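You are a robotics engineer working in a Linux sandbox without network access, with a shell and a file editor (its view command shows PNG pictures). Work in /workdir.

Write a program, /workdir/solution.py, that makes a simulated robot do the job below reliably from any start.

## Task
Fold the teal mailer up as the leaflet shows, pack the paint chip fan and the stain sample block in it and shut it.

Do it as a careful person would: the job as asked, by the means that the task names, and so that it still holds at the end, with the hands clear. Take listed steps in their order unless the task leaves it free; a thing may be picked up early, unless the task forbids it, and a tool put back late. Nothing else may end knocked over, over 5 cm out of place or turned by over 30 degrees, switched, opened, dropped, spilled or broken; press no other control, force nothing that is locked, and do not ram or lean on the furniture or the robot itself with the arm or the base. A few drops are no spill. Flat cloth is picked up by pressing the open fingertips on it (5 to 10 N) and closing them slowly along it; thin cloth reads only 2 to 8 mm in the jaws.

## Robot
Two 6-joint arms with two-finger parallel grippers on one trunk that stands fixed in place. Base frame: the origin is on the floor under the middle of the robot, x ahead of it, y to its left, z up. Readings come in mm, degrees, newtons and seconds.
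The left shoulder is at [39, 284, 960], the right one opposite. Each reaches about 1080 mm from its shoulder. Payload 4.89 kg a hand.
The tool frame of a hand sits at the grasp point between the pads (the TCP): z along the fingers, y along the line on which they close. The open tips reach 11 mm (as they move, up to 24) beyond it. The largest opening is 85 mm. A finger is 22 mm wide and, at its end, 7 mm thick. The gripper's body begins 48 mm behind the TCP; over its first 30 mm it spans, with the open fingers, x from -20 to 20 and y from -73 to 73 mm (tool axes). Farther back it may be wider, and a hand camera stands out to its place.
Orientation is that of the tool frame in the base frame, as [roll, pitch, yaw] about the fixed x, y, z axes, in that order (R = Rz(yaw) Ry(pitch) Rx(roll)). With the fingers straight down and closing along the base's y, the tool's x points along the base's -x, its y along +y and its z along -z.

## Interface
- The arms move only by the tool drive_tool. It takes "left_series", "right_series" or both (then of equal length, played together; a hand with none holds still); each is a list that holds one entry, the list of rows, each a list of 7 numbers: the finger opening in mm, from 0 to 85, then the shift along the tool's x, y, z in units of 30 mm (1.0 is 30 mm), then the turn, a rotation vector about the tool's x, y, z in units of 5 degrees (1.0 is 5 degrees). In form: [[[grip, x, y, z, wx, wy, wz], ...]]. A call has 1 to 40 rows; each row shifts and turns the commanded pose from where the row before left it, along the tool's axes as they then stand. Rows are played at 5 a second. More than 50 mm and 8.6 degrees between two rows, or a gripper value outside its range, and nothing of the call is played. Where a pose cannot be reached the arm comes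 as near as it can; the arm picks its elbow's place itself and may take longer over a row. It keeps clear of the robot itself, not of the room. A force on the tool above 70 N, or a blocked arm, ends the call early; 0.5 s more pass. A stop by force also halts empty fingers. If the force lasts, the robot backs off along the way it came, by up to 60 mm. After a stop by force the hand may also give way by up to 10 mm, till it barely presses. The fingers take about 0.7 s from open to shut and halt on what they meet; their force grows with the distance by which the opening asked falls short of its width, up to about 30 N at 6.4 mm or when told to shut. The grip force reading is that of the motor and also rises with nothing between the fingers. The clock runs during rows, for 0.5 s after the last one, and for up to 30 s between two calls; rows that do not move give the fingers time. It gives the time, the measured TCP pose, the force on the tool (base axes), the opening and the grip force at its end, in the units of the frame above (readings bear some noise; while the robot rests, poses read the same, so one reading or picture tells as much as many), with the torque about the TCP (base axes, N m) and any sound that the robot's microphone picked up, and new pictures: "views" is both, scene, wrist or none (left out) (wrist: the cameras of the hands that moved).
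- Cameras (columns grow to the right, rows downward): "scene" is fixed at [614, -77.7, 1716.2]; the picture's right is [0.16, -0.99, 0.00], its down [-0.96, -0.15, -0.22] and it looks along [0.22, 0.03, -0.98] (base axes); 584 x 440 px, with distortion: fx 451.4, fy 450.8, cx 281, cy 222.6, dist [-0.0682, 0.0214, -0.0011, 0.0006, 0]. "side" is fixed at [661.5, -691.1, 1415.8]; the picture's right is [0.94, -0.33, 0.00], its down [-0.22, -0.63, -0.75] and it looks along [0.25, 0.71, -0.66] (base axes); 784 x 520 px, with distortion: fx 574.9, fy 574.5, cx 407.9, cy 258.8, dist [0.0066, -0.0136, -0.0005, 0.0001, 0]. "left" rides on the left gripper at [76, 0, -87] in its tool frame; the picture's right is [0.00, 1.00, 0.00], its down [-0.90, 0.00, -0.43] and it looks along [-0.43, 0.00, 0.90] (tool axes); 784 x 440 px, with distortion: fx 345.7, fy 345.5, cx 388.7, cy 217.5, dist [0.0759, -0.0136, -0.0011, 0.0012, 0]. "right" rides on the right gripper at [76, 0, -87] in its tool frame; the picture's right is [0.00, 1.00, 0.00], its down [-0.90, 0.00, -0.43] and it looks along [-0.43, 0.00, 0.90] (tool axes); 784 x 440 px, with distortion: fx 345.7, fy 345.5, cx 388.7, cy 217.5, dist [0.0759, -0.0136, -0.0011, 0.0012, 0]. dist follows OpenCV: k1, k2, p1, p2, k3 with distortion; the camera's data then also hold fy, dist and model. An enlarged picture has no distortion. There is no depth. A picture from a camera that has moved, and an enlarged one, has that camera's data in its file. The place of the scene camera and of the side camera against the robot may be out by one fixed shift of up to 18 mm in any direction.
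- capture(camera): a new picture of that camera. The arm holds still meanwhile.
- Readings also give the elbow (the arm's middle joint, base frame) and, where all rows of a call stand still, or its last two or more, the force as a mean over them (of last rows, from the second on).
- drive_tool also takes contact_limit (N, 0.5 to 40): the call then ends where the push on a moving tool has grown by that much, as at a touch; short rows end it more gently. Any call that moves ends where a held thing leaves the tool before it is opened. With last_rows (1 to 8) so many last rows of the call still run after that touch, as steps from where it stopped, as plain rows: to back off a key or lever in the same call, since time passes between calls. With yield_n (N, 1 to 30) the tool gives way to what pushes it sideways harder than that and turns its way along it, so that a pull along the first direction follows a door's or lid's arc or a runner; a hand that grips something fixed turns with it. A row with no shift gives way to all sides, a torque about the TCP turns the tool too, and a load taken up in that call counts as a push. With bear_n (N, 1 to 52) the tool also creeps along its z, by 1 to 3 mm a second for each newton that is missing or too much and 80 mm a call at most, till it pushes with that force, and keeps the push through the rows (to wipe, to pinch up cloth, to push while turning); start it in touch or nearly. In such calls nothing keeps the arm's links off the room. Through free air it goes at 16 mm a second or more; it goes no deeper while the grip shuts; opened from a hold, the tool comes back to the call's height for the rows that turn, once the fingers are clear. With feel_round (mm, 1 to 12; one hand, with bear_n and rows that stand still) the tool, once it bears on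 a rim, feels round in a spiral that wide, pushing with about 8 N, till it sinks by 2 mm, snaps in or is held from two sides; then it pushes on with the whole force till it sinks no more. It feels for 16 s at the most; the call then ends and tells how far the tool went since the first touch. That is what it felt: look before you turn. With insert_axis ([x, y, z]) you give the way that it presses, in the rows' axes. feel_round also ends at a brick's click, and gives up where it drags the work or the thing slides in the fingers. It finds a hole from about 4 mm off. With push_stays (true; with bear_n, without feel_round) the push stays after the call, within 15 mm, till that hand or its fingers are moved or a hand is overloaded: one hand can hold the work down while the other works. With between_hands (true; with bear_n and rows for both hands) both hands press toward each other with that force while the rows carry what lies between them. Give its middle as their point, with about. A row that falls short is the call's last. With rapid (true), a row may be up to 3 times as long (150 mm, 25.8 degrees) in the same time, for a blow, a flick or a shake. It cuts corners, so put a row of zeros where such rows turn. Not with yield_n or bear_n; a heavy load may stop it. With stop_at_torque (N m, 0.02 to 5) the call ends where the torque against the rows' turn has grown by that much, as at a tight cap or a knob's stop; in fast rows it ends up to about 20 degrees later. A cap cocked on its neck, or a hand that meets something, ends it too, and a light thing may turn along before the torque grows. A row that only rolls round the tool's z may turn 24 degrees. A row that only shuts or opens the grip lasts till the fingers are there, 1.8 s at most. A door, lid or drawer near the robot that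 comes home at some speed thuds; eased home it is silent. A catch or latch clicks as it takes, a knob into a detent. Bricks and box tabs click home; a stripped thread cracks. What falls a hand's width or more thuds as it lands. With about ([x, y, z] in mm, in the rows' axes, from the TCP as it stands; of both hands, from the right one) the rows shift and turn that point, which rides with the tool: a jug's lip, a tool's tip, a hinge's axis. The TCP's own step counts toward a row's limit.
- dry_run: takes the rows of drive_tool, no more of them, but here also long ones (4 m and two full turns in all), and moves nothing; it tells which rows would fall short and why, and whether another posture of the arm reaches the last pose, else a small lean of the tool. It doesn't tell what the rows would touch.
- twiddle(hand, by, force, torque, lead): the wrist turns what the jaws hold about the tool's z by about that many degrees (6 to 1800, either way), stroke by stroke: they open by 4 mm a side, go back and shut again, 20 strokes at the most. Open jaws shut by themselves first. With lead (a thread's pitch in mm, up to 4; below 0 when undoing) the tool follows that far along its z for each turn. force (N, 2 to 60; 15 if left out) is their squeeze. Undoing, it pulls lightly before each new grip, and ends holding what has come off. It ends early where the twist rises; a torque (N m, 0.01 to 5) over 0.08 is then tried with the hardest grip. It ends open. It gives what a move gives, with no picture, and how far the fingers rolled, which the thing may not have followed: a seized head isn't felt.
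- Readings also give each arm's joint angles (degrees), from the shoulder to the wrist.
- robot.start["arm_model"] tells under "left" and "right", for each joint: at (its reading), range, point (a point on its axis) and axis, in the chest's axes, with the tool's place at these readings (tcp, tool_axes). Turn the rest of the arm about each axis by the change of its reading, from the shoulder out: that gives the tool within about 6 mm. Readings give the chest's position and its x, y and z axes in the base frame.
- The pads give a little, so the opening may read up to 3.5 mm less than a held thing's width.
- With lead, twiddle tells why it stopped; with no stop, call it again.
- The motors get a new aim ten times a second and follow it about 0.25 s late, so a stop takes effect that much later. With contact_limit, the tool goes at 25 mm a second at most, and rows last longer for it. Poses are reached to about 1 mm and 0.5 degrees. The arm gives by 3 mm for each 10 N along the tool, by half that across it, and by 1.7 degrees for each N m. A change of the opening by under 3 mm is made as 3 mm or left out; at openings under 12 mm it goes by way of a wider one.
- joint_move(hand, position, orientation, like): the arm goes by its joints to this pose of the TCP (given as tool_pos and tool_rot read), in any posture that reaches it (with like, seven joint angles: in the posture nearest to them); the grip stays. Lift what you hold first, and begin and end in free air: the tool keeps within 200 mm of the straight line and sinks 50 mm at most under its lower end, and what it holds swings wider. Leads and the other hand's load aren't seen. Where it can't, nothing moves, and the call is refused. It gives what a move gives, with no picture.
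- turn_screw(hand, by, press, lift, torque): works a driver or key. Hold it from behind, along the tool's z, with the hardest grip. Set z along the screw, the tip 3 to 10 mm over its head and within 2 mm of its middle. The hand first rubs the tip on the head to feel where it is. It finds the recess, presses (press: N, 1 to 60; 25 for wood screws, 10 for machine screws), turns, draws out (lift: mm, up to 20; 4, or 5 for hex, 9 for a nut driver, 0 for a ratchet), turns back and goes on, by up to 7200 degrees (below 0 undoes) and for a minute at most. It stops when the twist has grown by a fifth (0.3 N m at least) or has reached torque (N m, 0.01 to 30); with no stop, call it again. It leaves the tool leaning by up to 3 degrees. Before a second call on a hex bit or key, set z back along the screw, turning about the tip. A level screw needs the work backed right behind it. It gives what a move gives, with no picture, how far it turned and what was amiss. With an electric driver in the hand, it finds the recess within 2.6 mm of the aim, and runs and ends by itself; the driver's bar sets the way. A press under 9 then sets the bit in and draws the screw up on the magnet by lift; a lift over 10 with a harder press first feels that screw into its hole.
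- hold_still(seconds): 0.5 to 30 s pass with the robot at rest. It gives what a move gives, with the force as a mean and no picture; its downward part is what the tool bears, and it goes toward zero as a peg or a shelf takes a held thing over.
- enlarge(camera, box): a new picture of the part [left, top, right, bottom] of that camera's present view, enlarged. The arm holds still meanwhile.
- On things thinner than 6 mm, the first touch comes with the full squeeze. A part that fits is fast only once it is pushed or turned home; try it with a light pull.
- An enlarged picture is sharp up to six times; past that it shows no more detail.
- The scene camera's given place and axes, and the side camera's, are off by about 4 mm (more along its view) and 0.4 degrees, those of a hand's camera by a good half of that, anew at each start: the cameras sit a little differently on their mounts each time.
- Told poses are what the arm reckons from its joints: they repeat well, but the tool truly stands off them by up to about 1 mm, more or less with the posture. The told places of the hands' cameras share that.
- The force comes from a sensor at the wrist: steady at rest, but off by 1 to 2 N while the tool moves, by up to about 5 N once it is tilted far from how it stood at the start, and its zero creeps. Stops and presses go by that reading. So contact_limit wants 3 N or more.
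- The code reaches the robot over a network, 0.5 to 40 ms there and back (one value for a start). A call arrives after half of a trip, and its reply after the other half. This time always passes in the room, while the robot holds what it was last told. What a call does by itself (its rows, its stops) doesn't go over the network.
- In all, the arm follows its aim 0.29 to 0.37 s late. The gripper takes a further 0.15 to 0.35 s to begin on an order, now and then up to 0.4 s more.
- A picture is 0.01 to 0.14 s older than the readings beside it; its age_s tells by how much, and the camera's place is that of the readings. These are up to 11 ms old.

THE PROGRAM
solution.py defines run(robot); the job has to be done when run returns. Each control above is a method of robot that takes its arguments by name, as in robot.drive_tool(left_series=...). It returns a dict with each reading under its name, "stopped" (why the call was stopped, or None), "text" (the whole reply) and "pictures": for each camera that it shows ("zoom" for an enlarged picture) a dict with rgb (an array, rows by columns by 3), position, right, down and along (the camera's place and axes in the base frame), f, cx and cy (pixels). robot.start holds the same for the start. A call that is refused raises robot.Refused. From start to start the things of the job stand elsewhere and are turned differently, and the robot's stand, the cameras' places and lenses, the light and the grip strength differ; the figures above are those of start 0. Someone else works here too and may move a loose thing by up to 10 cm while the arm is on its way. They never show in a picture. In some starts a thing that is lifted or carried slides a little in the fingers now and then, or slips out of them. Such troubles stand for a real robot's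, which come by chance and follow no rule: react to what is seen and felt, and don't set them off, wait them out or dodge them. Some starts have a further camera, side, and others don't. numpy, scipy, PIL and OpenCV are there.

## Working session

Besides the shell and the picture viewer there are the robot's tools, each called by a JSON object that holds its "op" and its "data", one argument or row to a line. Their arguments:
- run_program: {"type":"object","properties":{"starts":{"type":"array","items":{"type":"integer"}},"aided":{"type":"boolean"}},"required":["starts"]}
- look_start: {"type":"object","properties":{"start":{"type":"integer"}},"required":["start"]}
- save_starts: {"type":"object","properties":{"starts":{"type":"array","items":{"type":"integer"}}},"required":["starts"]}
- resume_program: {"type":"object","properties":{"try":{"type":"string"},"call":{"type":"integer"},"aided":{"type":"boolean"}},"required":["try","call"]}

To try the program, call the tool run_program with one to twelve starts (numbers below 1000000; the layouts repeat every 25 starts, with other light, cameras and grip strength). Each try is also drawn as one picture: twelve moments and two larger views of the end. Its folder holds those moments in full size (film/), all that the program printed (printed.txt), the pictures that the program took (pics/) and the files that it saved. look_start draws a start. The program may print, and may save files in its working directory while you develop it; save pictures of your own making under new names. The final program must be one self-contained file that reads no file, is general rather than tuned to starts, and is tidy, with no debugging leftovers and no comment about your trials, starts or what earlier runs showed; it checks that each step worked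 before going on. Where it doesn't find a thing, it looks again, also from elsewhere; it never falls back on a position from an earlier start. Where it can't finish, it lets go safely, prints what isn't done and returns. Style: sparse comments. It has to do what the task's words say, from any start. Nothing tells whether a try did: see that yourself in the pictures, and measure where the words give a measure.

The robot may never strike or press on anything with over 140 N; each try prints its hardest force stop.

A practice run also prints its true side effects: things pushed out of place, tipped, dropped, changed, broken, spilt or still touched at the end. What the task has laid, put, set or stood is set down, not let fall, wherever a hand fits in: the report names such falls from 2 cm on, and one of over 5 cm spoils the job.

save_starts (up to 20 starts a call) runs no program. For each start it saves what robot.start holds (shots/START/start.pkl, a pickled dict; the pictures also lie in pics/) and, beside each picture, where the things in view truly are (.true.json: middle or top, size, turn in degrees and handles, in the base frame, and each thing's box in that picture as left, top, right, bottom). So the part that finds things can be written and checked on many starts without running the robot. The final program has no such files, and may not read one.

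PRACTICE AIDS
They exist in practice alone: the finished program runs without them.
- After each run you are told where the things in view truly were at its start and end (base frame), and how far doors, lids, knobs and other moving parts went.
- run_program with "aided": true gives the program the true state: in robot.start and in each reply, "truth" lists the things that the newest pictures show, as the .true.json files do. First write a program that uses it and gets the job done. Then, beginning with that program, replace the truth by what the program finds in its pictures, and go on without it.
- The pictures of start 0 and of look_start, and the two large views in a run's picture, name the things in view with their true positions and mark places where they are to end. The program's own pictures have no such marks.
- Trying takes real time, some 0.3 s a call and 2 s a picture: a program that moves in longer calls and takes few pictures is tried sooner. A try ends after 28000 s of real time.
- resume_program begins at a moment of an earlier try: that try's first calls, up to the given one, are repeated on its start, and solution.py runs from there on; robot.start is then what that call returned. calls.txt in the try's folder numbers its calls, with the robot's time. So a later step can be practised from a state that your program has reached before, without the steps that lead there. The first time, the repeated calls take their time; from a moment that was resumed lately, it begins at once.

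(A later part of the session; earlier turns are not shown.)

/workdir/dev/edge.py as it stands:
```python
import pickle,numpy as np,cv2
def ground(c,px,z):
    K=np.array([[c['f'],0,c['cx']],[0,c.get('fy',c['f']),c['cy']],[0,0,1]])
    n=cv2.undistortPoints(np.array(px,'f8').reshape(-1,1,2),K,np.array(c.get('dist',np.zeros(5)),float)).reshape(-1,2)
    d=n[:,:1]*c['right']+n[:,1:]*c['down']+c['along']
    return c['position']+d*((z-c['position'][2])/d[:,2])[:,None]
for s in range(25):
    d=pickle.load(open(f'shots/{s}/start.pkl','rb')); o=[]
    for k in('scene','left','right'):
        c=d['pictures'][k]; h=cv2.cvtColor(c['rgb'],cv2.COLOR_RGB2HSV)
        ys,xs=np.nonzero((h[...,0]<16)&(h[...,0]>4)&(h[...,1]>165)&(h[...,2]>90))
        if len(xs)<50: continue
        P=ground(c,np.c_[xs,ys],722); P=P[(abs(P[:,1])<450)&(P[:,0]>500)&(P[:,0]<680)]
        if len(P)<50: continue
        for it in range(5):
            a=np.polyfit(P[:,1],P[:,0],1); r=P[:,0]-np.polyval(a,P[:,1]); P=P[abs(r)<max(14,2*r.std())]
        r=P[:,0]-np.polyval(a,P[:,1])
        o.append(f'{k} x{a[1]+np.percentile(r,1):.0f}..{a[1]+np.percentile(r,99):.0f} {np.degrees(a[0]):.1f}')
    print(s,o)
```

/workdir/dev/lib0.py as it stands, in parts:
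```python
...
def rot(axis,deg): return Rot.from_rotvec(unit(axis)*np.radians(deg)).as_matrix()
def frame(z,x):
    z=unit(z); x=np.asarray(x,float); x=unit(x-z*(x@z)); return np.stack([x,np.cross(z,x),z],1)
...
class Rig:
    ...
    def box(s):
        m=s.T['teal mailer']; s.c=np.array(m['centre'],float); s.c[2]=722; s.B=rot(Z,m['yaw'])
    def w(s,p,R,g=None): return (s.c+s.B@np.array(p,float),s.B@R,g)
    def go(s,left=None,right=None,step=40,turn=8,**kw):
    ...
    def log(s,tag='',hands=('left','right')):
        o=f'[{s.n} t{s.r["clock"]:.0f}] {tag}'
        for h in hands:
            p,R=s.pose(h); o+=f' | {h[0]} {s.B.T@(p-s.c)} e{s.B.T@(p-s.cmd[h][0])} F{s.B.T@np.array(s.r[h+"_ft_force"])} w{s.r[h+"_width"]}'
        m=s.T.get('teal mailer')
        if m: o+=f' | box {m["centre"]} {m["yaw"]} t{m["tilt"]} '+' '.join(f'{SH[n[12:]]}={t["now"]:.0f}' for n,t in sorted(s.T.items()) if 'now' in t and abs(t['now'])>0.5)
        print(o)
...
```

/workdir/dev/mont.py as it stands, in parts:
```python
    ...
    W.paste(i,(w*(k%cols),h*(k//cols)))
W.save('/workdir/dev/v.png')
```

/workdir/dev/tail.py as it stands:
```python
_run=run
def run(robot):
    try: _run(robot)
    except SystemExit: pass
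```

{"op": "run_program", "data": {
  "starts": [11],
  "aided": true
}}

```text
start 11: the program ran to its end; ended at 168 s after 77 calls; force stops 0; side effects: wj mailer is still touched; picture: runs/012_start11/film.png
truly, at the start (base frame, mm): teal mailer middle [692.0, -45.0, 723.0], turned -89.0 degrees; paint chip fan middle [717.0, 329.0, 731.0], turned 6.0 degrees; teal mailer inside top [696.0, -45.0, 725.0], turned -89.0 degrees; stain sample block middle [860.0, -325.0, 731.0], turned 24.0 degrees; teal mailer left inner wall middle [690.0, 149.0, 723.0], turned to -0.0 degrees (shut 90.0, open 0.0); teal mailer left wall top middle [690.0, 115.0, 723.0], turned to -0.0 degrees (shut 90.0, open 0.0); teal mailer left outer wall middle [691.0, 80.0, 723.0], turned to -0.0 degrees (shut 90.0, open 0.0); teal mailer left front ear middle [609.0, 67.0, 723.0], turned to -0.0 degrees (shut 90.0, open 0.0); teal mailer left back ear middle [772.0, 69.0, 723.0], turned to 0.0 degrees (shut 90.0, open 0.0); teal mailer right inner wall middle [695.0, -238.0, 723.0], turned to -0.0 degrees (shut 90.0, open 0.0); teal mailer right wall top middle [695.0, -204.0, 723.0], turned to -0.0 degrees (shut 90.0, open 0.0); teal mailer left lid wing middle [855.0, 63.0, 723.0], turned to 0.0 degrees (shut 90.0, open 0.0); teal mailer right outer wall middle [694.0, -170.0, 723.0], turned to -0.0 degrees (shut 90.0, open 0.0); teal mailer front wall middle [610.0, -46.0, 723.0], turned to 0.0 degrees (shut 90.0, open 0.0); teal mailer right front ear middle [612.0, -158.0, 723.0], turned to -0.0 degrees (shut 90.0, open 0.0); teal mailer back wall middle [776.0, -43.0, 723.0], turned to -0.0 degrees (shut 90.0, open 0.0)
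truly, at the end (base frame, mm): teal mailer middle [666.0, -47.0, 723.0], turned -87.0 degrees; paint chip fan middle [717.0, 329.0, 731.0], turned 6.0 degrees; teal mailer inside top [670.0, -47.0, 725.0], turned -87.0 degrees; stain sample block middle [860.0, -325.0, 731.0], turned 24.0 degrees; teal mailer back wall middle [749.0, -42.0, 723.0], turned to 0.0 degrees (shut 90.0, open 0.0); teal mailer front wall middle [610.0, -50.0, 754.0], turned to 82.0 degrees (shut 90.0, open 0.0); teal mailer left back ear middle [741.0, 70.0, 724.0], turned to 0.2 degrees (shut 90.0, open 0.0); teal mailer left outer wall middle [659.0, 78.0, 724.0], turned to 0.0 degrees (shut 90.0, open 0.0); teal mailer right front ear middle [614.0, -162.0, 753.0], turned to -6.2 degrees (shut 90.0, open 0.0); teal mailer left front ear middle [602.0, 62.0, 753.0], turned to -6.2 degrees (shut 90.0, open 0.0); teal mailer lid middle [830.0, -38.0, 723.0], turned to -0.0 degrees (shut 90.0, open 0.0); teal mailer left wall top middle [657.0, 113.0, 724.0], turned to -0.0 degrees (shut 90.0, open 0.0); teal mailer right back ear middle [754.0, -155.0, 724.0], turned to 0.0 degrees (shut 90.0, open 0.0); teal mailer left lid wing middle [824.0, 67.0, 724.0], turned to 0.0 degrees (shut 90.0, open 0.0); teal mailer right outer wall middle [673.0, -172.0, 724.0], turned to 0.0 degrees (shut 90.0, open 0.0); teal mailer left inner wall middle [656.0, 147.0, 724.0], turned to -0.0 degrees (shut 90.0, open 0.0)
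truly, parts that move: teal mailer left inner wall turns from 90 (shut) to 0 (open) degrees: -0 at the start, -0 to -0 on the way, -0 at the end; teal mailer left wall top turns from 90 (shut) to 0 (open) degrees: -0 at the start, -0 to -0 on the way, -0 at the end; teal mailer left outer wall turns from 90 (shut) to 0 (open) degrees: -0 at the start, -0 to 2.4 on the way, 0 at the end; teal mailer left front ear turns from 90 (shut) to 0 (open) degrees: -0 at the start, -19.1 to -0 on the way, -6.2 at the end; teal mailer left back ear turns from 90 (shut) to 0 (open) degrees: 0 at the start, 0 to 0.2 on the way, 0.2 at the end; teal mailer right inner wall turns from 90 (shut) to 0 (open) degrees: -0 at the start, -0 to -0 on the way, -0 at the end; teal mailer right wall top turns from 90 (shut) to 0 (open) degrees: -0 at the start, -0 to -0 on the way, -0 at the end; teal mailer left lid wing turns from 90 (shut) to 0 (open) degrees: 0 at the start, 0 to 0 on the way, 0 at the end
[2 t4] touch | l [-0.3 39.6 14.1] e[0. 0. 0.] F[-0.1 -0.3  1.1] w85.2 | box [692.0, -45.0, 723.0] -89.0 t0 
[3 t7] drag | l [-0.9  3.8 13.8] e[0. 0. 0.] F[-0.5  2.2  6.7] w85.6 | box [663.0, -46.0, 723.0] -88.0 t0 
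[7 t14] hold | l [-29.9  33.7  26.7] e[0. 0. 0.] F[-2.2 -7.8 23.3] w0.0 | box [663.0, -46.0, 723.0] -88.0 t0 
[8 t18] under | r [  34.4 -128.2  -17.2] e[-0.6 -0.6  0.2] F[-4.2 -1.6  2.9] w0.0 | box [663.0, -46.0, 723.0] -88.0 t0 
15 -5:0.0(T0.0) 5:5.4(T1.9) 15:8.6(T2.9) 15:8.6(T2.7) 5:5.7(T0.9) -5:1.3(T-0.4) -10:1.3(T-0.2) -10:1.3(T-0.2)
30 10:8.1(T2.3) 20:9.1(T3.5) 30:10.8(T1.7) 30:10.8(T0.5) 20:8.9(T0.5) 10:8.4(T0.1) -5:1.2(T-0.4) -10:1.2(T-0.3)
50 30:11.2(T3.3) 40:11.2(T3.8) 50:14.2(T4.5) 50:14.2(T4.1) 40:11.3(T2.6) 30:9.7(T-0.3) 15:8.2(T1.4) -10:1.2(T-0.2)
70 50:14.3(T4.8) 60:24.0(T2.5) 70:37.8(T4.8) 70:37.8(T4.4) 60:32.8(T1.7) 50:31.1(T0.4) 35:29.6(T0.4) 10:17.6(T-0.2)
90 70:55.9(T3.2) 80:67.4(T3.9) 90:80.3(T2.7) 90:80.3(T2.5) 80:75.1(T1.3) 70:65.2(T0.6) 55:51.3(T-0.0) 30:42.3(T-0.6)
110 90:82.6(T2.1) 100:93.0(T1.5) 110:102.9(T1.0) 110:102.9(T0.8) 100:94.1(T0.2) 90:84.5(T-0.0) 75:69.8(T-0.3) 50:56.2(T-0.9)
130 110:103.3(T0.7) 120:113.1(T0.5) 130:123.5(T0.2) 130:123.6(T-0.1) 120:113.8(T-1.3) 110:104.6(T-1.0) 95:90.1(T-0.4) 70:69.2(T-0.8)
150 130:125.0(T-0.1) 140:135.3(T1.0) 150:143.2(T8.3) 150:143.5(T6.2) 140:136.2(T-1.5) 130:126.1(T-2.0) 115:110.3(T-1.5) 90:85.3(T-1.3)
[72 t133]  | l [-29.7  36.5  26.7] e[0.2 2.8 0. ] F[ 0.   1.1 24.8] w0.0 | r [ 34.3 -71.8  72.9] e[-0.7 -0.4  0.6] F[-1.3 -0.2  1.2] w0.0 | box [666.0, -47.0, 723.0] -87.0 t0 F=85 lFE=-6 rFE=-6
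82.0(T-0.9)
82.0(T-0.9)
82.0(T-1.0)
82.0(T-1.0)
```

```bash
cd /workdir
cat >> dev/lib0.py <<'E'
def reach(w): return 24.1+0.97*(np.sqrt(57.15**2-(w/2-5.6)**2)-56.88)
def ang(g,n): return g.T['teal mailer '+n]['now'] if 'teal mailer '+n in g.T else float('nan')
def still(g,h,n=2): return [g.cmd[h]+(None,)]*n
def hold(g,h,P,R,w=0,F=25,up=60):
    P=np.array(P,float); T=lambda z: g.w(P+Z*z-R[:,2]*reach(w),R,w)
    g.go(**{h:[T(up),T(10)]}); g.go(**{h:[T(-6)]},step=2,contact_limit=4)
    g.go(**{h:still(g,h,8)},bear_n=F,push_stays=True,insert_axis=list(g.cmd[h][1].T@-Z))
def force(g,h): return g.B.T@np.array(g.r.get(h+'_mean force',g.r[h+'_ft_force']))
def up(g,h,d=60): p,R=g.cmd[h]; g.go(**{h:[(p+Z*d,R,None)]})
E
cat > dev/e5.py <<'E'
def run(robot):
    g=Rig(robot); g.box(); g.c[2]=721.7; D=frame(-Z,-Y)
    g.go(left=[g.w([0,30,80],D,85),g.w([0,30,20],D,85)])
    g.go(left=[g.w([0,30,5],D)],step=2,contact_limit=4); g.log('touch',['left'])
    for F,d,a in((4,30,0),(10,-30,0),(4,0,25),(10,0,-25),(10,0,11)):
        g.go(left=still(g,'left',5),bear_n=F)
        p,R=g.cmd['left']
        g.go(left=[(p+X*d,rot(Z,a)@R,None)]*2,step=6,turn=4,bear_n=F); g.log(f'drag {F} {d} {a}',['left']); print(g.r['left_tool_rot'],g.r['left_wrist_torque'])
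    up(g,'left'); g.go(left=still(g,'left'),views='scene'); g.box(); g.c[2]=721.7
    DL=frame(rot(Y,-30)@-Z,-Y)
    hold(g,'left',[0,0,2.8],DL); g.box(); g.c[2]=721.7; g.log('held',['left'])
    out=-Y; H=np.array([35,-51.4,1.4]); W=50
    def pose(lean,P):
        l=np.radians(lean); zt=-(Z*np.cos(l)+out*np.sin(l))
        R=frame(zt,X); o=R[:,1]*np.sign(R[:,1]@out); return g.w(P-o*W/2-zt*reach(W),R,W)
    def F():
        t=ang(g,'front wall'); f=force(g,'right')-f0; a=np.radians(t)
        return f'{t:.1f}(N{-f[1]*np.cos(a)+f[2]*np.sin(a):.1f} T{-f[2]*np.cos(a)-f[1]*np.sin(a):.1f})'
    P=H+out*72; P[2]=0; l0=7
    g.go(right=[pose(l0,P+Z*100+out*10),pose(l0,P+Z*8)]+[pose(l0,P+Z*8)]*2); f0=force(g,'right')
    g.go(right=[pose(l0,P-Z*4)],step=2,contact_limit=3)
    P[2]=-4+(g.pose('right')[0]-pose(l0,P-Z*4)[0])[2]+0.2; P[1]=-114.2; print(P)
    o=[]
    for a in(0,3,6,9,12,15,20,25,30,35,40,45,50):
        t=np.radians(a); Q=P+out*((62.8-6)*np.cos(t)-62.8)+Z*(62.8-6)*np.sin(t)
        g.go(right=[pose(l0+min(a,45),Q)]*3); o.append(f'{a}:'+F())
        if a>5 and ang(g,'front wall')<a*.3: break
    print(' '.join(o)); g.log()
    g.go(right=[pose(l0+min(a,45),Q+out*25+Z*10)]); print('rest',F())
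E
cat dev/lib0.py dev/e5.py dev/tail.py > solution.py
```

```text
(no output)
```

{"op": "run_program", "data": {
  "starts": [13],
  "aided": true
}}

```text
start 13: the program ran to its end; ended at 45 s after 25 calls; force stops 0; side effects: wj mailer is still touched; picture: runs/013_start13/film.png
truly, at the start (base frame, mm): teal mailer middle [760.0, 0.0, 723.0], turned -101.0 degrees; paint chip fan middle [800.0, 293.0, 731.0], turned -37.0 degrees; teal mailer inside top [764.0, -1.0, 725.0], turned -101.0 degrees; stain sample block middle [787.0, -381.0, 731.0], turned 10.0 degrees; teal mailer left inner wall middle [798.0, 190.0, 723.0], turned to -0.0 degrees (shut 90.0, open 0.0); teal mailer left wall top middle [791.0, 157.0, 723.0], turned to -0.0 degrees (shut 90.0, open 0.0); teal mailer left front ear middle [702.0, 126.0, 723.0], turned to -0.0 degrees (shut 90.0, open 0.0); teal mailer left outer wall middle [784.0, 122.0, 723.0], turned to -0.0 degrees (shut 90.0, open 0.0); teal mailer left back ear middle [862.0, 94.0, 723.0], turned to 0.0 degrees (shut 90.0, open 0.0); teal mailer front wall middle [679.0, 16.0, 723.0], turned to 0.0 degrees (shut 90.0, open 0.0); teal mailer left lid wing middle [942.0, 71.0, 723.0], turned to 0.0 degrees (shut 90.0, open 0.0); teal mailer back wall middle [842.0, -17.0, 723.0], turned to -0.0 degrees (shut 90.0, open 0.0)
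truly, at the end (base frame, mm): teal mailer middle [751.0, 0.0, 723.0], turned -100.0 degrees; paint chip fan middle [800.0, 293.0, 731.0], turned -37.0 degrees; teal mailer inside top [755.0, -1.0, 725.0], turned -100.0 degrees; stain sample block middle [787.0, -381.0, 731.0], turned 10.0 degrees; teal mailer front wall middle [669.0, 13.0, 724.0], turned to 0.1 degrees (shut 90.0, open 0.0); teal mailer back wall middle [833.0, -14.0, 724.0], turned to 0.0 degrees (shut 90.0, open 0.0); teal mailer right front ear middle [652.0, -98.0, 724.0], turned to 0.0 degrees (shut 90.0, open 0.0); teal mailer left outer wall middle [772.0, 123.0, 724.0], turned to 0.1 degrees (shut 90.0, open 0.0); teal mailer left front ear middle [689.0, 124.0, 724.0], turned to 0.0 degrees (shut 90.0, open 0.0); teal mailer left back ear middle [850.0, 97.0, 724.0], turned to 0.0 degrees (shut 90.0, open 0.0); teal mailer right outer wall middle [730.0, -124.0, 724.0], turned to 0.0 degrees (shut 90.0, open 0.0); teal mailer left wall top middle [777.0, 157.0, 724.0], turned to -0.0 degrees (shut 90.0, open 0.0); teal mailer right back ear middle [812.0, -125.0, 724.0], turned to 0.0 degrees (shut 90.0, open 0.0); teal mailer lid middle [913.0, -28.0, 724.0], turned to -0.0 degrees (shut 90.0, open 0.0); teal mailer right wall top middle [724.0, -158.0, 724.0], turned to 0.0 degrees (shut 90.0, open 0.0); teal mailer left inner wall middle [783.0, 191.0, 724.0], turned to -0.0 degrees (shut 90.0, open 0.0)
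truly, parts that move: teal mailer left inner wall turns from 90 (shut) to 0 (open) degrees: -0 at the start, -0 to -0 on the way, -0 at the end; teal mailer left wall top turns from 90 (shut) to 0 (open) degrees: -0 at the start, -0 to -0 on the way, -0 at the end; teal mailer left front ear turns from 90 (shut) to 0 (open) degrees: -0 at the start, -0 to -0 on the way, 0 at the end; teal mailer left outer wall turns from 90 (shut) to 0 (open) degrees: -0 at the start, -0 to 0.1 on the way, 0.1 at the end; teal mailer left back ear turns from 90 (shut) to 0 (open) degrees: 0 at the start, 0 to 0 on the way, 0 at the end; teal mailer front wall turns from 90 (shut) to 0 (open) degrees: 0 at the start, 0 to 7 on the way, 0.1 at the end; teal mailer left lid wing turns from 90 (shut) to 0 (open) degrees: 0 at the start, 0 to 0 on the way, 0 at the end; teal mailer back wall turns from 90 (shut) to 0 (open) degrees: -0 at the start, -0 to -0 on the way, 0 at the end
[2 t5] touch | l [ 0.1 30.3 14. ] e[0. 0. 0.] F[ 0.1 -0.5  1.4] w85.2 | box [760.0, 0.0, 723.0] -101.0 t0 
[4 t8] drag 4 30 0 | l [-5.6 59.1 14.2] e[0. 0. 0.] F[ 1.3 -1.6  3.1] w85.2 | box [777.0, -1.0, 723.0] -101.0 t0 
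[-180.0, 0.0, 169.2] [0.06, -0.08, 0.01]
[6 t12] drag 10 -30 0 | l [-1.4 32.4 13.5] e[0. 0. 0.] F[-0.7  4.1 10.2] w86.0 | box [751.0, 0.0, 723.0] -101.0 t0 
[179.8, 0.4, 169.2] [0.11, 0.0, -0.03]
[8 t16] drag 4 0 25 | l [-0.4 29.9 13.9] e[0. 0. 0.] F[ 0.4 -0.7  3.5] w85.2 | box [749.0, -1.0, 723.0] -100.0 t0 
[180.0, 0.0, -166.0] [0.01, -0.07, -0.04]
[10 t19] drag 10 0 -25 | l [-0.3 30.8 13.4] e[0. 0. 0.] F[ 0.2 -0.1  9.2] w86.0 | box [748.0, 0.0, 723.0] -100.0 t0 
[-180.0, 0.0, 169.6] [-0.04, -0.14, 0.27]
[12 t22] drag 10 0 11 | l [-0.4 30.9 13. ] e[0. 0. 0.] F[-0.8 -0.3  9.7] w86.4 | box [747.0, 0.0, 723.0] -100.0 t0 
[179.8, 0.2, 179.7] [-0.03, -0.02, -0.24]
[17 t30] held | l [-12.2  -0.5  24.1] e[0. 0. 0.] F[-0.8 -7.2 24.8] w0.0 | box [747.0, 0.0, 723.0] -100.0 t0 
[  35.  -114.2    1. ]
0:0.0(N6.7 T-0.8) 3:2.8(N4.6 T1.0) 6:4.7(N4.3 T1.0) 9:7.0(N4.3 T1.7) 12:0.1(N0.3 T0.3)
[24 t44]  | l [-13.2   1.4  24.2] e[-1.1  1.9  0.1] F[-1.6 -1.5 25. ] w0.0 | r [ 34.4 -89.5  39.7] e[-0.6  0.7 -1.2] F[ 0.6  0.1 -0.2] w50.4 | box [751.0, 0.0, 723.0] -100.0 t0 
rest 0.1(N-0.1 T0.2)
```

```bash
cd /workdir
cat > dev/core.py <<'E'
from collections import namedtuple

import cv2
import numpy as np
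from scipy.spatial.transform import Rotation

X, Y, Z = np.eye(3)
HAND = {1: "right", -1: "left"}
CARD = 2.8
Pose = namedtuple("Pose", "p R w")


class Trouble(Exception):
    pass


def unit(v):
    v = np.asarray(v, float)
    return v / np.linalg.norm(v)


def rot(axis, degrees):
    return Rotation.from_rotvec(unit(axis) * np.radians(degrees)).as_matrix()


def span(a, b, step):
    return np.linspace(a, b, int(np.ceil(abs(b - a) / step)) + 1)


# ---------------------------------------------------------------- the mailer
# Mailer frame: x to its right, y towards the lid, z up from the bench; mm.

def make_panels():
    """name: (parent, point on the crease, axis of the fold, outline on the flat blank)"""
    def both(half):
        return half + [(-x, y) for x, y in half[::-1]]

    panels = {
        "base": (None, None, None, both([(93.4, -51.4), (93.4, 51.4)])),
        "front": ("base", (0, -51.4), -X, both([(90, -114.2), (90, -51.4)])),
        "back": ("base", (0, 51.4), X, both([(90, 51.4), (90, 114.2)])),
        "lid": ("back", (0, 114.2), X, both([(82, 114.2), (82, 213.7)])),
        "tuck": ("lid", (0, 213.7), X,
                 both([(77, 213.7), (77, 248), (75.3, 256.4), (70.6, 263.6), (63.4, 268.3), (55, 270)])),
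    }
    ear = [(90, 54.5), (133.5, 54.5), (137, 58), (137, 96), (112, 110.5), (90, 112)]
    sides = {
        "front_ear": ("front", 90, [(x, -y) for x, y in ear]),
        "back_ear": ("back", 90, ear),
        "wing": ("lid", 82, [(82, 117), (92, 118.5), (105, 125), (120, 138.5), (135.5, 159), (135.5, 188), (82, 207)]),
        "outer": ("base", 93.4, [(93.4, -52.7), (156.3, -52.7), (156.3, 52.7), (93.4, 52.7)]),
        "top": ("outer", 156.3, [(156.3, -48.7), (163, -48.7), (163, 48.7), (156.3, 48.7)]),
        "inner": ("top", 163, [(163, -48.5), (223.6, -45.7), (223.6, 45.7), (163, 48.5)]),
    }
    for s in (1, -1):
        for name, (parent, x, outline) in sides.items():
            parent = (parent, s) if parent in sides else parent
            panels[name, s] = (parent, (s * x, 0), -s * Y, [(s * x, y) for x, y in outline])
    return {k: (*v[:3], np.array(v[3], float)) for k, v in panels.items()}


PANELS = make_panels()


def panel_frames(angles):
    """Rotation and shift that carry each panel from the flat blank to its folded place."""
    frames = {}
    for name, (parent, point, axis, _) in PANELS.items():
        if parent is None:
            frames[name] = np.eye(3), np.zeros(3)
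            continue
        R, t = frames[parent]
        turn = cv2.Rodrigues(axis * np.radians(angles.get(name, 0.0)))[0]
        hinge = np.array([*point, CARD / 2])
        frames[name] = R @ turn, t + R @ (hinge - turn @ hinge)
    return frames


def inside(outline, points):
    edge = np.roll(outline, -1, 0) - outline
    d = points[:, None, :2] - outline
    side = edge[:, 0] * d[..., 1] - edge[:, 1] * d[..., 0]
    return (side >= 0).all(1) | (side <= 0).all(1)


# ---------------------------------------------------------------- hand poses

def reach(width):
    """How far the fingertips stand beyond the TCP at this opening."""
    return 24.1 + 0.97 * (np.sqrt(57.15 ** 2 - (width / 2 - 5.6) ** 2) - 56.88)


def aim(wrist, camera=-Y):
    """Tool axes with the wrist in the one direction from the tips and the camera towards the other."""
    z = -unit(wrist)
    x = unit(camera - z * (z @ camera))
    return np.stack([x, np.cross(z, x), z], 1)


def lean(right=0.0, back=0.0):
    return unit([np.tan(np.radians(right)), np.tan(np.radians(back)), 1])


def tips_at(point, R, width=0.0):
    return Pose(np.asarray(point, float) - R[:, 2] * reach(width), R, width)


def finger_points(width):
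    """Points on the edges of both fingers, in tool axes from the middle between the tips."""
    pad = [(x, y, -z) for x in (-11, 11) for y in (0, 6.5) for z in range(0, 38, 2)]
    back = [(x, 12.5, -z) for x in (-7, 7) for z in range(7, 42, 2)]
    one = np.array(pad + back) + [0, width / 2, 0]
    return np.vstack([one, one * [1, -1, 1]])


def standing(x, y, z, R, width=0.0):
    """Fingers whose lowest point is at height z."""
    return tips_at([x, y, z - (finger_points(width) @ R[2]).min()], R, width)


def against(panel, at, angles, R, gap=0.0):
    """Shut fingers touching the outer face of a panel near the place `at` of the flat blank."""
    F, t = panel_frames(angles)[panel]
    points = finger_points(0) @ R.T @ F + [*at, 0]
    depth = points[inside(PANELS[panel][3], points), 2].max()
    return tips_at(F @ [*at, -depth - gap] + t, R)


def astride(panel, at, angles, wrist, camera, width):
    """Jaws on both faces of a panel; the directions are those of the flat blank."""
    F, t = panel_frames(angles)[panel]
    return Pose(F @ ([*at, CARD / 2] + unit(wrist) * reach(CARD)) + t, F @ aim(wrist, camera), width)


def shifted(pose, by, width=None):
    return Pose(pose.p + np.asarray(by, float), pose.R, pose.w if width is None else width)


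def drawn_back(pose, by, width=None):
    return shifted(pose, -pose.R[:, 2] * by, width)


class Place:
    """A level frame on the bench."""

    def __init__(self, origin, yaw):
        self.origin, self.yaw, self.R = np.array(origin, float), float(yaw), rot(Z, yaw)

    def point(self, p):
        return self.origin + np.asarray(p, float) @ self.R.T

    def local(self, p):
        return (np.asarray(p, float) - self.origin) @ self.R

    def pose(self, pose):
        return Pose(self.point(pose.p), self.R @ pose.R, pose.w)


# ---------------------------------------------------------------- the arms

class Arms:
    def __init__(self, robot):
        self.robot, self.reply = robot, robot.start
        self.goal = {s: self.measured(s) for s in HAND}

    def read(self, s, name):
        return np.array(self.reply[f"{HAND[s]}_{name}"], float)

    def measured(self, s):
        R = Rotation.from_euler("xyz", self.read(s, "tool_rot"), degrees=True).as_matrix()
        return Pose(self.read(s, "tool_pos"), R, float(np.clip(self.read(s, "width"), 0, 85)))

    def force(self, s):
        return self.read(s, "mean force" if f"{HAND[s]}_mean force" in self.reply else "ft_force")

    def rows(self, paths, step, turn):
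        rows, poses = {s: [] for s in paths}, {s: [self.goal[s]] for s in paths}
        for i in range(max(map(len, paths.values()))):
            legs = {}
            for s, path in paths.items():
                a, b = poses[s][-1], path[min(i, len(path) - 1)]
                legs[s] = a, b, Rotation.from_matrix(a.R.T @ b.R).as_rotvec(degrees=True)
            n = max(int(max(np.linalg.norm(b.p - a.p) / step, np.linalg.norm(v) / turn) - 1e-6) + 1
                    for a, b, v in legs.values())
            for s, (a, b, v) in legs.items():
                shift, dR = (b.p - a.p) / n, Rotation.from_rotvec(v / n, degrees=True).as_matrix()
                for k in range(1, n + 1):
                    last = poses[s][-1]
                    width = b.w if abs(b.w - a.w) < 1e-6 or k == n else a.w + (b.w - a.w) * k / n
                    rows[s].append([float(x) for x in (width, *(last.R.T @ shift / 30), *(v / n / 5))])
                    poses[s].append(Pose(last.p + shift, last.R @ dR, width))
        return rows, poses

    def move(self, paths, step=40.0, turn=8.0, **options):
        """Drive one or both hands through their poses; tells whether a touch ended the move."""
        rows, poses = self.rows(paths, step, turn)
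        for first in range(0, len(next(iter(rows.values()))), 40):
            series = {f"{HAND[s]}_series": [rows[s][first:first + 40]] for s in paths}
            self.reply = self.robot.drive_tool(**series, **options)
            stopped = self.reply["stopped"]
            for s in paths:
                self.goal[s] = poses[s][:first + 41][-1]
                if stopped or "bear_n" in options:
                    self.goal[s] = self.measured(s)._replace(w=self.goal[s].w)
            if stopped and "as much as was asked" in stopped:
                return True
            if stopped:
                raise Trouble(stopped)
        return False

    def settle(self, s, rows=2, **options):
        return self.move({s: [self.goal[s]] * rows}, **options)
E
cat > dev/check.py <<'E'
"""Offline clearance checker: exec'd after the program's code; replaces Arms.move."""
import pickle
from PIL import Image, ImageDraw
AM=pickle.load(open('/workdir/shots/13/start.pkl','rb'))['arm_model']
def obox(c,h,R=np.eye(3)): return (np.array(c,float),np.array(h,float),R)
def link(a,b,hx,ht):
    a=np.array([0,*a]);b=np.array([0,*b]);d=unit(b-a)
    return obox((a+b)/2,[hx,ht,np.linalg.norm(b-a)/2+ht*.7],np.stack([X,np.cross(d,X),d],1))
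def hand_boxes(w):
    t=reach(w);h=w/2;B=[]
    yd=np.interp(w,[0,40,85],[55.7,61,62]);zd=np.interp(w,[0,40,85],[-64.5,-74,-88])
    for s in(1,-1):
        B+=[('tip',obox([0,s*(h+3.25),t-18.75],[11,3.25,18.75])),('tip',obox([0,s*(h+9.5),t-24],[7,3,17.5])),
            ('knuckle',obox([0,s*(h+14),t-48],[13,13,6])),('knuckle',link((s*(h+24),t-51),(s*yd,zd),17,5.5)),('knuckle',link((s*(h+7.6),t-47),(s*13,-79),19,6))]
    B+=[('body',obox([0,0,-74],[17,34,25])),('body',obox([0,0,-150],[37,26,53])),('body',obox([0,0,-150],[26,37,53])),('backbox',obox([-43,0,-101],[12.5,16,21])),('cam',obox([80,0,-99],[15,15,15],rot(Y,-25))),('cam',obox([52,0,-113],[20,6,6],rot(Y,-25)))]
    return B
def sdf(b,P):
    q=abs((P-b[0])@b[2])-b[1]; return np.linalg.norm(np.maximum(q,0),axis=1)+np.minimum(q.max(1),0)
CO=np.array([(a,b,c) for a in(-1,1) for b in(-1,1) for c in(-1,1)])
GR=np.array([(a,b,c) for a in(-1,0,1) for b in(-1,0,1) for c in(-1,-.5,0,.5,1)])
def world_boxes(P): return [(n,(P.p+P.R@b[0],b[1],P.R@b[2])) for n,b in hand_boxes(P.w)]
def fk(s,q):
    m=AM[HAND[s]];R=np.eye(3);t=np.zeros(3);pts=[];ax=[]
    for i in(0,1,3,4,5,6):
        p=np.array(m['point'][i]);a=np.array(m['axis'][i]);pts.append(R@p+t);ax.append(R@a)
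        r=cv2.Rodrigues(unit(a)*np.radians(q[len(pts)-1]-m['at'][i]))[0];t=t+R@(p-r@p);R=R@r
    o=np.array([0,0,960.])
    return R@m['tcp']+t+o,R@np.array(m['tool_axes']).T,np.array(pts)+o,np.array(ax)
def ik(s,P,q):
    q=np.array(q,float)
    for it in range(40):
        p,R,pts,ax=fk(s,q);e=np.r_[P.p-p,200*Rotation.from_matrix(P.R@R.T).as_rotvec()]
        if np.linalg.norm(e)<.3:break
        J=np.vstack([np.cross(ax,p-pts).T,200*ax.T]);d=np.degrees(J.T@np.linalg.solve(J@J.T+25*np.eye(6),e));q+=d*min(1,15/abs(d).max())
    return q,np.linalg.norm(e),pts
def arm_spheres(pts,ax1):
    el,w1,w2,w3=pts[2],pts[3],pts[4],pts[5]
    return np.array([a+(b-a)*f for a,b in((el,w1),(w1,w2),(w2,w3)) for f in np.linspace(0,1,8)])
def samples(o):
    e=np.roll(o,-1,0);P=[a+(b-a)*f for a,b in zip(o,e) for f in np.arange(0,1,3/max(3,np.linalg.norm(b-a)))]
    g=np.mgrid[o[:,0].min():o[:,0].max():6,o[:,1].min():o[:,1].max():6].reshape(2,-1).T
    P=np.vstack([P,g[inside(o,g)]]);return np.c_[P,np.full(len(P),1.4)]
SAMP={k:samples(v[3]) for k,v in PANELS.items()}
def nm(k): return k if isinstance(k,str) else k[0]+'+-'[k[1]<0]
class Check:
    def __init__(s,place,edge): s.place=place;s.edge=edge;s.angles={};s.q={k:[AM[HAND[k]]['at'][i] for i in(0,1,3,4,5,6)] for k in HAND};s.shots=[];s.pre=(np.eye(3),np.zeros(3))
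    def one(s,poses,angles):
        out={};F=panel_frames(angles);pre=angles.get('pre',(np.eye(3),np.zeros(3)))
        pts={k:s.place.point((SAMP[k]@F[k][0].T+F[k][1])@pre[0].T+pre[1]) for k in PANELS};allp=np.vstack(list(pts.values()));own=sum([[k]*len(v) for k,v in pts.items()],[])
        WB={h:world_boxes(P) for h,P in poses.items()};S={}
        def put(k,v): out[k]=min(out.get(k,1e9),v)
        for h,P in poses.items():
            L=HAND[h][0].upper()
            s.q[h],e,jp=ik(h,P,s.q[h]);S[h]=arm_spheres(jp,None);q=s.q[h]
            lim=min(175-abs(q[5]),q[4]-12,168-q[4],q[3]+66,273-q[3],q[2]-10,164-q[2],112-q[1],q[1]+95)
            put(f'{L} joint',lim if e<1 else -99)
            put(f'{L} arm/table',min([p[2]-722-55 for p in S[h] if p[0]>s.edge-55]+[99]))
            for n,b in WB[h]:
                d=sdf(b,allp)-1.4
                for i in np.nonzero(d<8)[0]: put(f'{L} {n}/{nm(own[i])}',d[i])
                c=b[0]+(GR*b[1])@b[2].T;dx=s.edge-c[:,0];dz=c[:,2]-722
                put(f'{L} {n}/table',np.where((dx>0)&(dz>0),np.hypot(dx,dz),np.maximum(dx,dz)).min())
            allh=np.vstack([S[h]+55*X]+[b[0]+(CO*b[1])@b[2].T for n,b in WB[h]]);allh=allh[allh[:,2]<722+330]
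            if len(allh): put(f'{L} leaflet',(s.edge+450+0.35*np.minimum(allh[:,2]-722,266)-allh[:,0]).min())
        for a,b in((1,-1),(-1,1)):
            c=np.vstack([x[0]+(GR*x[1])@x[2].T for n,x in WB[a]])
            for n,x in WB[b]: put('hands',sdf(x,c).min());put('arms',sdf(x,S[a]).min()-50)
        put('arms',np.linalg.norm(S[1][:,None]-S[-1],axis=2).min()-100)
        return out,(F,pre,WB)
    def run(s,tag,seq):
        worst={}
        for i,(poses,angles) in enumerate(seq):
            o,sc=s.one(poses,angles)
            for k,v in o.items():
                if v<worst.get(k,(1e9,))[0]:worst[k]=(v,i)
        lim=lambda k: 25 if k in('hands','arms') or 'leaflet' in k else 6
        print(f'{tag}[{len(seq)}]:',', '.join(f'{k} {v:.0f}@{i}' for k,(v,i) in worst.items() if v<lim(k)))
        s.shots.append((tag,sc,s.place))
    def draw(s,which=None,views=((60,25),(5,10))):
        shots=[x for i,x in enumerate(s.shots) if which is None or i in which or x[0] in which];n=len(shots)*len(views);cols=min(n,4)
        im=Image.new('RGB',(400*cols,330*((n+cols-1)//cols)),'white');k=0
        for tag,(F,pre,WB),place in shots:
            polys=[((np.c_[v[3],np.full(len(v[3]),1.4)]@F[key][0].T+F[key][1])@pre[0].T+pre[1],(40,160,160)) for key,v in PANELS.items()]
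            for h in WB:
                for nme,b in WB[h]:
                    c=place.local(b[0]+(CO*b[1])@b[2].T)
                    polys+=[(c[list(f)],(200,90,90) if h>0 else(110,110,210)) for f in((0,1,3,2),(4,5,7,6),(0,1,5,4),(2,3,7,6),(0,2,6,4),(1,3,7,5))]
            for az,el in views:
                V=rot(X,el)@rot(Z,-az);t=Image.new('RGBA',(400,330),'white');d=ImageDraw.Draw(t)
                for P,col in sorted(polys,key=lambda x:-(x[0]@V.T)[:,1].mean()):
                    Q=P@V.T;d.polygon([(200+.8*x,265-.8*z) for x,y,z in Q],fill=col,outline='black')
                d.text((3,3),tag,fill='black');im.paste(t,(400*(k%cols),330*(k//cols)));k+=1
        im.save('/workdir/dev/v.png')
E
python3 - <<'E'
import pickle,numpy as np,cv2
exec(open('/workdir/dev/edge.py').read().split('for s in')[0])
import os; os.chdir('/workdir')
edge={s:570 for s in range(25)}; edge.update({s:620 for s in(0,1,3,6,10,16,17,23)}); edge[14]=670
for s in range(25):
    c=pickle.load(open(f'shots/{s}/start.pkl','rb'))['pictures']['scene']
    g=np.mgrid[850:1400:3,-600:600:3].reshape(2,-1).T; P=np.c_[g,np.full(len(g),722)]
    R=np.array([c['right'],c['down'],c['along']]); K=np.array([[c['f'],0,c['cx']],[0,c['fy'],c['cy']],[0,0,1]])
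    q=cv2.projectPoints(((P-c['position'])@R.T),np.zeros(3),np.zeros(3),K,np.array(c['dist'],float))[0].reshape(184,400,2).astype('f4')
    im=cv2.remap(c['rgb'],q[...,0],q[...,1],1); h=cv2.cvtColor(im,cv2.COLOR_RGB2HSV)
    m=((h[...,1]<45)&(h[...,2]>70)).astype('u1'); m=cv2.morphologyEx(m,cv2.MORPH_CLOSE,np.ones((3,3))); n,l,st,_=cv2.connectedComponentsWithStats(m); k=1+st[1:,4].argmax()
    xs,ys=np.nonzero(l==k); f=xs<xs.min()+25
    print(s,850+3*xs.min()-edge[s],(-600+3*ys[f].min(),-600+3*ys[f].max()),end='; ')
E
```

```text
0 431 (np.int64(-105), np.int64(144)); 1 455 (np.int64(-102), np.int64(186)); 2 517 (np.int64(-144), np.int64(300)); 3 509 (np.int64(-120), np.int64(309)); 4 505 (np.int64(-243), np.int64(201)); 5 517 (np.int64(-126), np.int64(306)); 6 437 (np.int64(-186), np.int64(156)); 7 493 (np.int64(-285), np.int64(147)); 8 493 (np.int64(-276), np.int64(162)); 9 457 (np.int64(-216), np.int64(222)); 10 476 (np.int64(-213), np.int64(231)); 11 652 (np.int64(-252), np.int64(-168)); 12 499 (np.int64(-96), np.int64(282)); 13 532 (np.int64(-360), np.int64(78)); 14 510 (np.int64(-333), np.int64(111)); 15 505 (np.int64(-150), np.int64(294)); 16 464 (np.int64(-93), np.int64(348)); 17 425 (np.int64(-36), np.int64(303)); 18 436 (np.int64(-27), np.int64(216)); 19 457 (np.int64(-3), np.int64(285)); 20 394 (np.int64(-174), np.int64(93)); 21 505 (np.int64(-291), np.int64(57)); 22 451 (np.int64(-231), np.int64(207)); 23 545 (np.int64(-156), np.int64(288)); 24 529 (np.int64(-117), np.int64(321)); 
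```

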